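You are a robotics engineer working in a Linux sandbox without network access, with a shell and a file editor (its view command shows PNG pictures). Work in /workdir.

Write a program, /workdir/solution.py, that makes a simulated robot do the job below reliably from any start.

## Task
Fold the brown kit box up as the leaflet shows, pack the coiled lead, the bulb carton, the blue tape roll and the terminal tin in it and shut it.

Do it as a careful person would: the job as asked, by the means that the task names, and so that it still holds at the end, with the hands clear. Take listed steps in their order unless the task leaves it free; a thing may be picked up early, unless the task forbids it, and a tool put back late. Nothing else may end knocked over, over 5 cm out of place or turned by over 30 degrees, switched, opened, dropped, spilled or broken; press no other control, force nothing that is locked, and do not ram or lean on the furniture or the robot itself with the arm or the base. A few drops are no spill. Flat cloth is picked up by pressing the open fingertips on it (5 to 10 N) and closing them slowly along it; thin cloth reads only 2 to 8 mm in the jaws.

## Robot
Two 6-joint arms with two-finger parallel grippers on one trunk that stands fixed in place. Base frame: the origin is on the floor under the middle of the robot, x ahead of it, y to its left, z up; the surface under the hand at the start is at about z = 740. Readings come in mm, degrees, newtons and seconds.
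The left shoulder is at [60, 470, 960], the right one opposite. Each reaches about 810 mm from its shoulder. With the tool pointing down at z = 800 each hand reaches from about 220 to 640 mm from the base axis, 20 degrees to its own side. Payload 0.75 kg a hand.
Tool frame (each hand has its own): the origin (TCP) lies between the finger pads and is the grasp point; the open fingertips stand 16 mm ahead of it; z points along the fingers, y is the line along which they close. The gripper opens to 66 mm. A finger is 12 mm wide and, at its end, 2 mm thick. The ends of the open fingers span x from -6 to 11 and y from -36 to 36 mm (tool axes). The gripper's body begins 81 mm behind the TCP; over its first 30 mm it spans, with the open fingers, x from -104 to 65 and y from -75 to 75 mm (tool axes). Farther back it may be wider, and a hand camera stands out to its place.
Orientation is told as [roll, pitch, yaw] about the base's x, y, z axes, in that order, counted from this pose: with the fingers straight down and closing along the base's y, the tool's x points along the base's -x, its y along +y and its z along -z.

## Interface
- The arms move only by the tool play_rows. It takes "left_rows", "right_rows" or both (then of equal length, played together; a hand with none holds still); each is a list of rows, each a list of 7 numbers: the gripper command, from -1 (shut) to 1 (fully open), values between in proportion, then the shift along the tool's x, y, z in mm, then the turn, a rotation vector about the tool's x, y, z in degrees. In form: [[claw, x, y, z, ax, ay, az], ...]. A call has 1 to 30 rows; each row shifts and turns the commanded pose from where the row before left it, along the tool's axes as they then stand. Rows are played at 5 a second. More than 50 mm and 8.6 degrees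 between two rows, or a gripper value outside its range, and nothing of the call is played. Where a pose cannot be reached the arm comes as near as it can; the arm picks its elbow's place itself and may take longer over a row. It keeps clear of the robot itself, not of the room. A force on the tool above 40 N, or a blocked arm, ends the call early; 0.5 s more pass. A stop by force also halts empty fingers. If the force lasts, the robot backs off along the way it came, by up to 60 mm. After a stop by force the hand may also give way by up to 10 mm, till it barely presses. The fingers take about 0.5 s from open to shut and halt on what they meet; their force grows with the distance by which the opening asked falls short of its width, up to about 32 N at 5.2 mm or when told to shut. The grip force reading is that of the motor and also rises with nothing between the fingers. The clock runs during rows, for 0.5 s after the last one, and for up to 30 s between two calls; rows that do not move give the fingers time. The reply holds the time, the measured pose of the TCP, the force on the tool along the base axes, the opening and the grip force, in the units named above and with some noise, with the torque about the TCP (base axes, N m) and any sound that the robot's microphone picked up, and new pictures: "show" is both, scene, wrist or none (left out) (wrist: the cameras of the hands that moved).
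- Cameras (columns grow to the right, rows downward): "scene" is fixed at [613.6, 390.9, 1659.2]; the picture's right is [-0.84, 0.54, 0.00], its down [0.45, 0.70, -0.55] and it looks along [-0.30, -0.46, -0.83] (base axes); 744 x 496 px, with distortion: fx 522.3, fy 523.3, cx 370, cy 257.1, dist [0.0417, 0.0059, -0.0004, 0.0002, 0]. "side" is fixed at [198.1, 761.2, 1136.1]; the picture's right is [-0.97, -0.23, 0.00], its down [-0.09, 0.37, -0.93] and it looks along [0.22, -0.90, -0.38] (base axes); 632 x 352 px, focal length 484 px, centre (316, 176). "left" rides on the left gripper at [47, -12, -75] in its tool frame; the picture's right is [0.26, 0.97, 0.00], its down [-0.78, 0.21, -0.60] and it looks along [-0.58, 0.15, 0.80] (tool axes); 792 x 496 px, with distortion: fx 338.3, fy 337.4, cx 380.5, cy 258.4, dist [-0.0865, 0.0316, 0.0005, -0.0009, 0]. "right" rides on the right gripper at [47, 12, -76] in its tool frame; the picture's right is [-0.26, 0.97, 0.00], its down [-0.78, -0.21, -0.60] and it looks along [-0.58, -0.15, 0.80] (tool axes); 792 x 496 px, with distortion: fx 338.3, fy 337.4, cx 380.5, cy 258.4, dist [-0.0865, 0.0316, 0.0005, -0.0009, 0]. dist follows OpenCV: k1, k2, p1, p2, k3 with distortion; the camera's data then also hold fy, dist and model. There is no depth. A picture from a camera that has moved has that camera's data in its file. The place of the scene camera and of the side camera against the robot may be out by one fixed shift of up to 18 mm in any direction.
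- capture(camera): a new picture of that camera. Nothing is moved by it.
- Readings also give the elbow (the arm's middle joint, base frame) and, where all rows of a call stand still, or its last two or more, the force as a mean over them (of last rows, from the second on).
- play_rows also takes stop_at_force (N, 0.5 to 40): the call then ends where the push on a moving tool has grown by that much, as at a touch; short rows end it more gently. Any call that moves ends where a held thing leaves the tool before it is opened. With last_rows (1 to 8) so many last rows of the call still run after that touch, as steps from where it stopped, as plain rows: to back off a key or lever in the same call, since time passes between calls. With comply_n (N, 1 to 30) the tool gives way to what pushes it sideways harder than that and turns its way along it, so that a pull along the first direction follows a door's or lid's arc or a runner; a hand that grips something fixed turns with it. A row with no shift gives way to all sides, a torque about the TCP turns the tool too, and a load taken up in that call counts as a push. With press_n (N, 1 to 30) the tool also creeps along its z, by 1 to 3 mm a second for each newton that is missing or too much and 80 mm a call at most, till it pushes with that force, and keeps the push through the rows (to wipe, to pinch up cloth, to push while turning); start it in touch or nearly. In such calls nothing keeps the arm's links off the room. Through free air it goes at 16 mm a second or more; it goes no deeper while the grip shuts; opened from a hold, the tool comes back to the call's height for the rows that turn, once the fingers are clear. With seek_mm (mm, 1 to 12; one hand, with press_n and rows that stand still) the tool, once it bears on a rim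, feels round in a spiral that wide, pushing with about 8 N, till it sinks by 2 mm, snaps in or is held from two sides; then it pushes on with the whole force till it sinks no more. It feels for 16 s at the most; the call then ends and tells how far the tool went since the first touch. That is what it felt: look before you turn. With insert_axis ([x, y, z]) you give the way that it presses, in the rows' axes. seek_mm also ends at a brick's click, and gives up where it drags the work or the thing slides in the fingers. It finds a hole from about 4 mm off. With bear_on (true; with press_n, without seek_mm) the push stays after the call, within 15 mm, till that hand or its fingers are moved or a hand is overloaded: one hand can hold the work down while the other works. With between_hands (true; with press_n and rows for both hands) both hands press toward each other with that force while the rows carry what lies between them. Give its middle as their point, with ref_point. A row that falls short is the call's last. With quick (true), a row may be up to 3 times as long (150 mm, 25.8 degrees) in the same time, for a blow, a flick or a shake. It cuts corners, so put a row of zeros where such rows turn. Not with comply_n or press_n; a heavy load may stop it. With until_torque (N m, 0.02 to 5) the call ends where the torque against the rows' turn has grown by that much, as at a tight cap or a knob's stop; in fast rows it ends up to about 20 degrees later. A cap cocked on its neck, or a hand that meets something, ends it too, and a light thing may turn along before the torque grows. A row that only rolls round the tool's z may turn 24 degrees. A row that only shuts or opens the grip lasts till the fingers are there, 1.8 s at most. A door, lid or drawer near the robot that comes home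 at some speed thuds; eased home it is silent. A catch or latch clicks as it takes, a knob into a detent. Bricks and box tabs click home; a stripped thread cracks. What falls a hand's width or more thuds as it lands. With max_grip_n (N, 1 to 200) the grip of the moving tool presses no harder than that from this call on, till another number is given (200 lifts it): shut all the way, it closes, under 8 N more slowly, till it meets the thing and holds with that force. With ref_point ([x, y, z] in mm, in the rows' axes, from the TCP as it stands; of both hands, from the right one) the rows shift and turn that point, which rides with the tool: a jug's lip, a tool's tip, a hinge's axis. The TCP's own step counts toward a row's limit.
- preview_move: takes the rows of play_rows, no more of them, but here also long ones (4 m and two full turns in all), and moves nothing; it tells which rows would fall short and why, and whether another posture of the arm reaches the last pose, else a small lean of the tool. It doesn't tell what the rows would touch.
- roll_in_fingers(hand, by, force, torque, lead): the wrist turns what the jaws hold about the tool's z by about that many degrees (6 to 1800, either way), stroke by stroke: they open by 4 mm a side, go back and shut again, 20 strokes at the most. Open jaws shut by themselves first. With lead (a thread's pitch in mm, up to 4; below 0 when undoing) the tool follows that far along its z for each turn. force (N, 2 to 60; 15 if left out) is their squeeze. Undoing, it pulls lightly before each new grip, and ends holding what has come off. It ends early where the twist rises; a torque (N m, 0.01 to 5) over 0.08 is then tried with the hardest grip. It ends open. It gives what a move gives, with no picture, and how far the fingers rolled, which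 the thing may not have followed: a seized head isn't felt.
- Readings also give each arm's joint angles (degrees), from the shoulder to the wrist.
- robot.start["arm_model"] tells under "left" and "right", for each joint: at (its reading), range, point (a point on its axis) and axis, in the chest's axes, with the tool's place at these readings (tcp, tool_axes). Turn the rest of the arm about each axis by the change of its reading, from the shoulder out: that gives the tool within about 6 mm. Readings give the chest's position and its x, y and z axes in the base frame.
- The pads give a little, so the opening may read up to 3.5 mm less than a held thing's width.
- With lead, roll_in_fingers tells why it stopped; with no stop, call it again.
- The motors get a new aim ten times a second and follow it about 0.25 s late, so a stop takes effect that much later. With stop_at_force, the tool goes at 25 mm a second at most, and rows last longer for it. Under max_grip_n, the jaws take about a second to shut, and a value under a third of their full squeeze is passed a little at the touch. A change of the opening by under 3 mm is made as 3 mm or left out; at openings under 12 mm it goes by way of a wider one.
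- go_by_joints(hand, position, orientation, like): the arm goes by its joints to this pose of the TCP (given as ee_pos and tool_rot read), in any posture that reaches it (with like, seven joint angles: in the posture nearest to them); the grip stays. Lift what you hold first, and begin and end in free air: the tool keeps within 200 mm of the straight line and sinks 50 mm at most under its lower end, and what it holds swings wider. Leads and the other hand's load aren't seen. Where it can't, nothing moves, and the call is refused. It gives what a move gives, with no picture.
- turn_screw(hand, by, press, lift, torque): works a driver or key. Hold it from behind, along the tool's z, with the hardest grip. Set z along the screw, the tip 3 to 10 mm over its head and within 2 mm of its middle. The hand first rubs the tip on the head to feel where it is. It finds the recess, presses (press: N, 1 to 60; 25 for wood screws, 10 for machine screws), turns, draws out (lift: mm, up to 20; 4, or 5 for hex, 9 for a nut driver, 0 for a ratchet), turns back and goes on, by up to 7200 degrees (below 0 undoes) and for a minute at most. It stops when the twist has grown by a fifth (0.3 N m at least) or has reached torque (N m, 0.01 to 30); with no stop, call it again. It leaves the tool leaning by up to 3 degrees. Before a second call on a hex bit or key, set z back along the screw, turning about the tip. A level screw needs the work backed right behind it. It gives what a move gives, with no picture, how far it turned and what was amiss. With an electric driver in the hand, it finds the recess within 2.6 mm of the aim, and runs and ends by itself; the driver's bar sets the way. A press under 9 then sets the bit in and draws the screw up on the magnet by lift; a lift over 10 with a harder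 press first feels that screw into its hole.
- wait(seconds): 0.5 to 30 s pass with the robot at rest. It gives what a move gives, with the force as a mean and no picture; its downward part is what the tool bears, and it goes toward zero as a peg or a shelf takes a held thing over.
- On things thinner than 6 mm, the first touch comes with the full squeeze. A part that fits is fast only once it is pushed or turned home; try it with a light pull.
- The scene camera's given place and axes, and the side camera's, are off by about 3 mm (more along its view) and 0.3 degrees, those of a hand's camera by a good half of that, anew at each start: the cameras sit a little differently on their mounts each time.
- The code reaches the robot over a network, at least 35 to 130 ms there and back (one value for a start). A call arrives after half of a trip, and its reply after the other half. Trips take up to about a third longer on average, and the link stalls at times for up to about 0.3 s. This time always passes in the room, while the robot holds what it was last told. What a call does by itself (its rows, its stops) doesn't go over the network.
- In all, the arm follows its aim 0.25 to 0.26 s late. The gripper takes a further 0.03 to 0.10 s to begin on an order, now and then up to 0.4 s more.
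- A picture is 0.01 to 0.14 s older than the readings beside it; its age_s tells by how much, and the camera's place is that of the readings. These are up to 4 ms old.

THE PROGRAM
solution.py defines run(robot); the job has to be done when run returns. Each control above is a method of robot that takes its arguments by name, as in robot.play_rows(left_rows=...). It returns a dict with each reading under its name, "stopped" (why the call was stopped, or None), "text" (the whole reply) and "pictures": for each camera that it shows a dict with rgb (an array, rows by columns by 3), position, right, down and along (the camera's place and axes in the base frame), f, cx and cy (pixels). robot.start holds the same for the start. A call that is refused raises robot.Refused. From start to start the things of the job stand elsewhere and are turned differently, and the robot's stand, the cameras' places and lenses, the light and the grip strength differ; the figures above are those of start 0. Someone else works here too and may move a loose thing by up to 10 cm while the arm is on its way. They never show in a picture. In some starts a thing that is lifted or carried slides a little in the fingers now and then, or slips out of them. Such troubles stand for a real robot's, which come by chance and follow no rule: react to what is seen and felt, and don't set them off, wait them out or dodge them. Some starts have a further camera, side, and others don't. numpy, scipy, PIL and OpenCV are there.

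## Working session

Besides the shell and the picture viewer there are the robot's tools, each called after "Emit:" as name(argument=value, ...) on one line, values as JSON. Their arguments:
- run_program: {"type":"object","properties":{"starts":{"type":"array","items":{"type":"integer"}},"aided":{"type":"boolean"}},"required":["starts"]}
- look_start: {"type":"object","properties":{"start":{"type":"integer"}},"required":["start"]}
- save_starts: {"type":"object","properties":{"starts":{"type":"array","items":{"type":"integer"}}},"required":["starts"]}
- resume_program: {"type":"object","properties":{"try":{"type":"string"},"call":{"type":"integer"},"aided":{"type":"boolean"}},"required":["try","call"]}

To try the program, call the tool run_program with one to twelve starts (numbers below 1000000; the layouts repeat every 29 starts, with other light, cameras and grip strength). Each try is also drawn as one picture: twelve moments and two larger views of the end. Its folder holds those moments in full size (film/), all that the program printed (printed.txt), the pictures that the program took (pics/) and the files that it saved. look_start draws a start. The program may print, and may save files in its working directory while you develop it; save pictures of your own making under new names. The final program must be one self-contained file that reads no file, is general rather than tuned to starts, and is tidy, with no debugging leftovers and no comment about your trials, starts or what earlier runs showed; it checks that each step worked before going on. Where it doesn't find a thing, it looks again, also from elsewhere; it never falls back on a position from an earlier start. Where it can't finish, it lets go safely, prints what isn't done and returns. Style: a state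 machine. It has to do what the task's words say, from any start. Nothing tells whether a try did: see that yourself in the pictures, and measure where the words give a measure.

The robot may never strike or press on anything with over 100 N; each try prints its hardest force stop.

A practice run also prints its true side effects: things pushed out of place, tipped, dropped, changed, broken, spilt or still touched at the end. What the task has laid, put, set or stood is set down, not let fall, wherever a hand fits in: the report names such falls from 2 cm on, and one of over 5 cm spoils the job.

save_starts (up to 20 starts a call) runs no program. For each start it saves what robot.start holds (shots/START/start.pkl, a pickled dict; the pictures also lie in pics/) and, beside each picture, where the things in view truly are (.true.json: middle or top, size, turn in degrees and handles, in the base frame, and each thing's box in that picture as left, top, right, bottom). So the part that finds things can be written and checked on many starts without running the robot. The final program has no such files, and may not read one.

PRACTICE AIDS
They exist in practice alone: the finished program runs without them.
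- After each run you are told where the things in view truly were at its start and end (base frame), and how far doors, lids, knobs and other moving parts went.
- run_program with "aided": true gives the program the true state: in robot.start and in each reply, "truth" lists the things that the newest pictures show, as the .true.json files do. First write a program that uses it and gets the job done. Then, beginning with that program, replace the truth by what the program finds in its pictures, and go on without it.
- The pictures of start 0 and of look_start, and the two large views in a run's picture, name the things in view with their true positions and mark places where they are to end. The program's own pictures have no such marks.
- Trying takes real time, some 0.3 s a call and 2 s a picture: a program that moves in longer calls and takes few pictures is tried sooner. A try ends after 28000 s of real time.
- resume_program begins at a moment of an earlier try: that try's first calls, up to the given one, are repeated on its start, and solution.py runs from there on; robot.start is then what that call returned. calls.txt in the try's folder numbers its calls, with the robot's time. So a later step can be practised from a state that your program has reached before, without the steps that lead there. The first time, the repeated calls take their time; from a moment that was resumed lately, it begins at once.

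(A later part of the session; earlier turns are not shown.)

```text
truly, parts that move: brown kit box right back ear turns from 90 (shut) to 0 (open) degrees: 0 at the start, -26 to 143.4 on the way, 89.5 at the end; brown kit box right front ear turns from 90 (shut) to 0 (open) degrees: -0 at the start, -26 to 136.4 on the way, 89.6 at the end; brown kit box right lid wing turns from 90 (shut) to 0 (open) degrees: 0 at the start, 0 to 147.7 on the way, 87.9 at the end; brown kit box inner wall turns from 90 (shut) to 0 (open) degrees: -0 at the start, -3.7 to 107.3 on the way, 90.2 at the end; brown kit box wall top turns from 90 (shut) to 0 (open) degrees: -0 at the start, -0.6 to 100.1 on the way, 90.3 at the end; brown kit box back wall turns from 90 (shut) to 0 (open) degrees: -0 at the start, -0.8 to 89.3 on the way, 87.6 at the end; brown kit box right side turns from 90 (shut) to 0 (open) degrees: -0 at the start, -11.4 to 147 on the way, 89.2 at the end; brown kit box front wall turns from 90 (shut) to 0 (open) degrees: -0 at the start, -1.5 to 90.6 on the way, 89.5 at the end

start 197: the program ran to its end; ended at 1342 s after 651 calls; force stops 0; side effects: none; picture: runs/090_start197/film.png
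truly, at the start (base frame, mm): brown kit box middle [409.0, 2.0, 741.0], turned 159.0 degrees; coiled lead middle [363.0, 328.0, 750.0], turned 68.0 degrees; brown kit box inside top [409.0, 1.0, 742.0], turned 159.0 degrees; bulb carton middle [501.0, 242.0, 754.0], turned -65.0 degrees; blue tape roll middle [669.0, 252.0, 749.0], turned -18.0 degrees; terminal tin middle [467.0, -440.0, 750.0], turned -131.0 degrees; brown kit box back wall middle [368.0, -102.0, 741.0], turned to -0.0 degrees (shut 90.0, open 0.0); brown kit box right back ear middle [264.0, -60.0, 741.0], turned to 0.0 degrees (shut 90.0, open 0.0); brown kit box lid middle [329.0, -202.0, 741.0], turned to 0.0 degrees (shut 90.0, open 0.0); brown kit box right lid wing middle [232.0, -168.0, 741.0], turned to 0.0 degrees (shut 90.0, open 0.0); brown kit box left back ear middle [473.0, -142.0, 741.0], turned to 0.0 degrees (shut 90.0, open 0.0); brown kit box right side middle [304.0, 44.0, 741.0], turned to 0.0 degrees (shut 90.0, open 0.0); brown kit box left lid wing middle [424.0, -243.0, 741.0], turned to 0.0 degrees (shut 90.0, open 0.0); brown kit box right front ear middle [346.0, 148.0, 741.0], turned to -0.0 degrees (shut 90.0, open 0.0); brown kit box left side middle [514.0, -39.0, 741.0], turned to -0.0 degrees (shut 90.0, open 0.0); brown kit box lid flap middle [291.0, -298.0, 741.0], turned to 0.0 degrees (shut 90.0, open 0.0)
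truly, at the end (base frame, mm): brown kit box middle [377.0, 0.0, 741.0], turned 180.0 degrees; coiled lead middle [407.0, 30.0, 753.0], turned 4.0 degrees; brown kit box inside top [377.0, -2.0, 742.0], turned 180.0 degrees; bulb carton middle [338.0, 30.0, 756.0], turned -90.0 degrees; blue tape roll middle [406.0, -37.0, 752.0], turned -90.0 degrees; terminal tin middle [345.0, -33.0, 753.0], turned 135.0 degrees; brown kit box wall top middle [378.0, 83.0, 794.0], turned to 87.1 degrees (shut 90.0, open 0.0); brown kit box lid flap middle [378.0, 76.0, 774.0], turned to 87.0 degrees (shut 90.0, open 0.0); brown kit box front wall middle [378.0, 86.0, 768.0], turned to 89.5 degrees (shut 90.0, open 0.0); brown kit box right front ear middle [320.0, 83.0, 768.0], turned to 89.6 degrees (shut 90.0, open 0.0); brown kit box inner wall middle [378.0, 80.0, 768.0], turned to 93.4 degrees (shut 90.0, open 0.0); brown kit box left front ear middle [435.0, 82.0, 767.0], turned to 89.6 degrees (shut 90.0, open 0.0); brown kit box lid middle [377.0, -7.0, 795.0], turned to 91.5 degrees (shut 90.0, open 0.0); brown kit box back wall middle [377.0, -87.0, 768.0], turned to 87.6 degrees (shut 90.0, open 0.0); brown kit box right back ear middle [319.0, -83.0, 768.0], turned to 89.5 degrees (shut 90.0, open 0.0); brown kit box right lid wing middle [295.0, -2.0, 775.0], turned to 90.5 degrees (shut 90.0, open 0.0)
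truly, parts that move: brown kit box back wall turns from 90 (shut) to 0 (open) degrees: -0 at the start, -0.6 to 90.2 on the way, 87.6 at the end; brown kit box right back ear turns from 90 (shut) to 0 (open) degrees: 0 at the start, -23.6 to 141.4 on the way, 89.5 at the end; brown kit box lid turns from 90 (shut) to 0 (open) degrees: 0 at the start, -0.6 to 91.5 on the way, 91.5 at the end; brown kit box right lid wing turns from 90 (shut) to 0 (open) degrees: 0 at the start, 0 to 152.2 on the way, 90.5 at the end; brown kit box left back ear turns from 90 (shut) to 0 (open) degrees: 0 at the start, -77.1 to 147.4 on the way, 89.5 at the end; brown kit box right side turns from 90 (shut) to 0 (open) degrees: 0 at the start, -8.7 to 145.8 on the way, 89.2 at the end; brown kit box left lid wing turns from 90 (shut) to 0 (open) degrees: 0 at the start, 0 to 153.8 on the way, 90.8 at the end; brown kit box right front ear turns from 90 (shut) to 0 (open) degrees: -0 at the start, -23.4 to 137.6 on the way, 89.6 at the end
```

```bash
cd /workdir && ls runs/090_start189/ && ls runs/090_start189/pics | tail -12 && tail -30 runs/090_start189/printed.txt && wc solution.py && md5sum solution.py && python3 -m py_compile solution.py && echo compiled && grep -n -E "open\(|pickle|truth|imwrite|\.save\(|np\.load|json" solution.py | head
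```

```text
calls.txt
film
film.png
pics
printed.txt
solution.py
563_right.json
563_right.png
565_left.json
565_left.png
568_right.json
568_right.png
609_left.json
609_left.png
637_left.json
637_left.png
639_right.json
639_right.png
 1695 10522 81011 solution.py
978d875cc97ef2f9d882e277ad6af9e5  solution.py
compiled
```

```bash
cd /workdir && md5sum runs/090_start189/solution.py runs/089_start188/solution.py solution.py; ls runs/090_start189/pics/*.png | tail -14; ls runs/090_start189/film
```

```text
978d875cc97ef2f9d882e277ad6af9e5  runs/090_start189/solution.py
978d875cc97ef2f9d882e277ad6af9e5  runs/089_start188/solution.py
978d875cc97ef2f9d882e277ad6af9e5  solution.py
runs/090_start189/pics/467_right.png
runs/090_start189/pics/471_left.png
runs/090_start189/pics/495_left.png
runs/090_start189/pics/499_left.png
runs/090_start189/pics/516_left.png
runs/090_start189/pics/522_left.png
runs/090_start189/pics/539_left.png
runs/090_start189/pics/544_right.png
runs/090_start189/pics/563_right.png
runs/090_start189/pics/565_left.png
runs/090_start189/pics/568_right.png
runs/090_start189/pics/609_left.png
runs/090_start189/pics/637_left.png
runs/090_start189/pics/639_right.png
00_0s.png
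01_55s.png
02_99s.png
03_126s.png
04_186s.png
05_265s.png
06_389s.png
07_563s.png
08_801s.png
09_949s.png
10_1114s.png
11_1271s.png
```

View /workdir/runs/090_start189/pics/568_right.png

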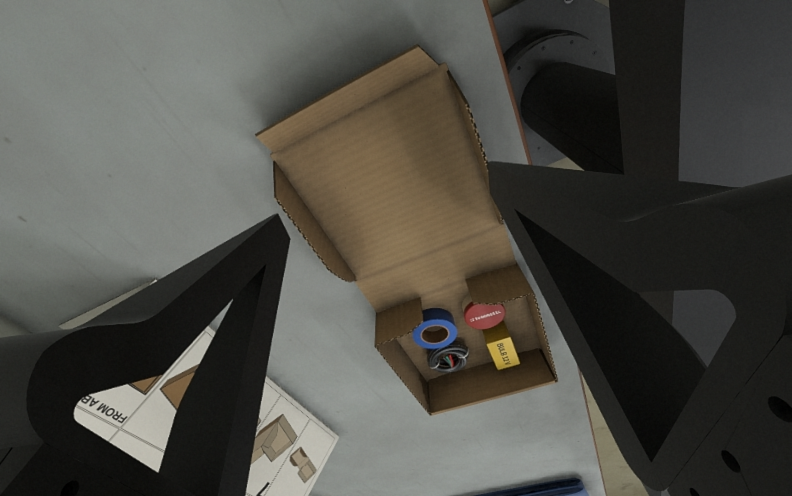

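View /workdir/runs/090_start189/film.png

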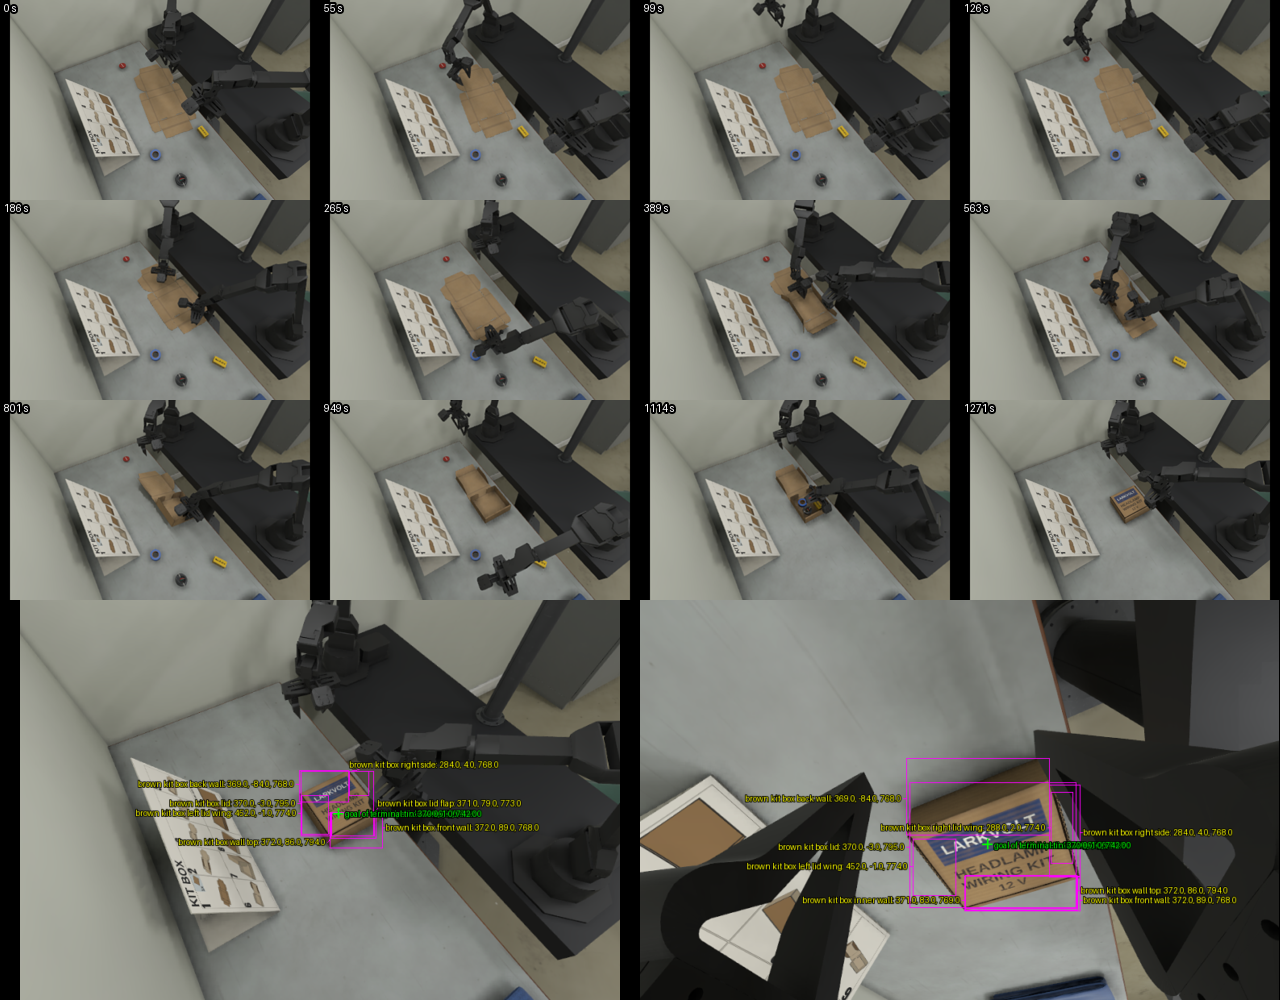

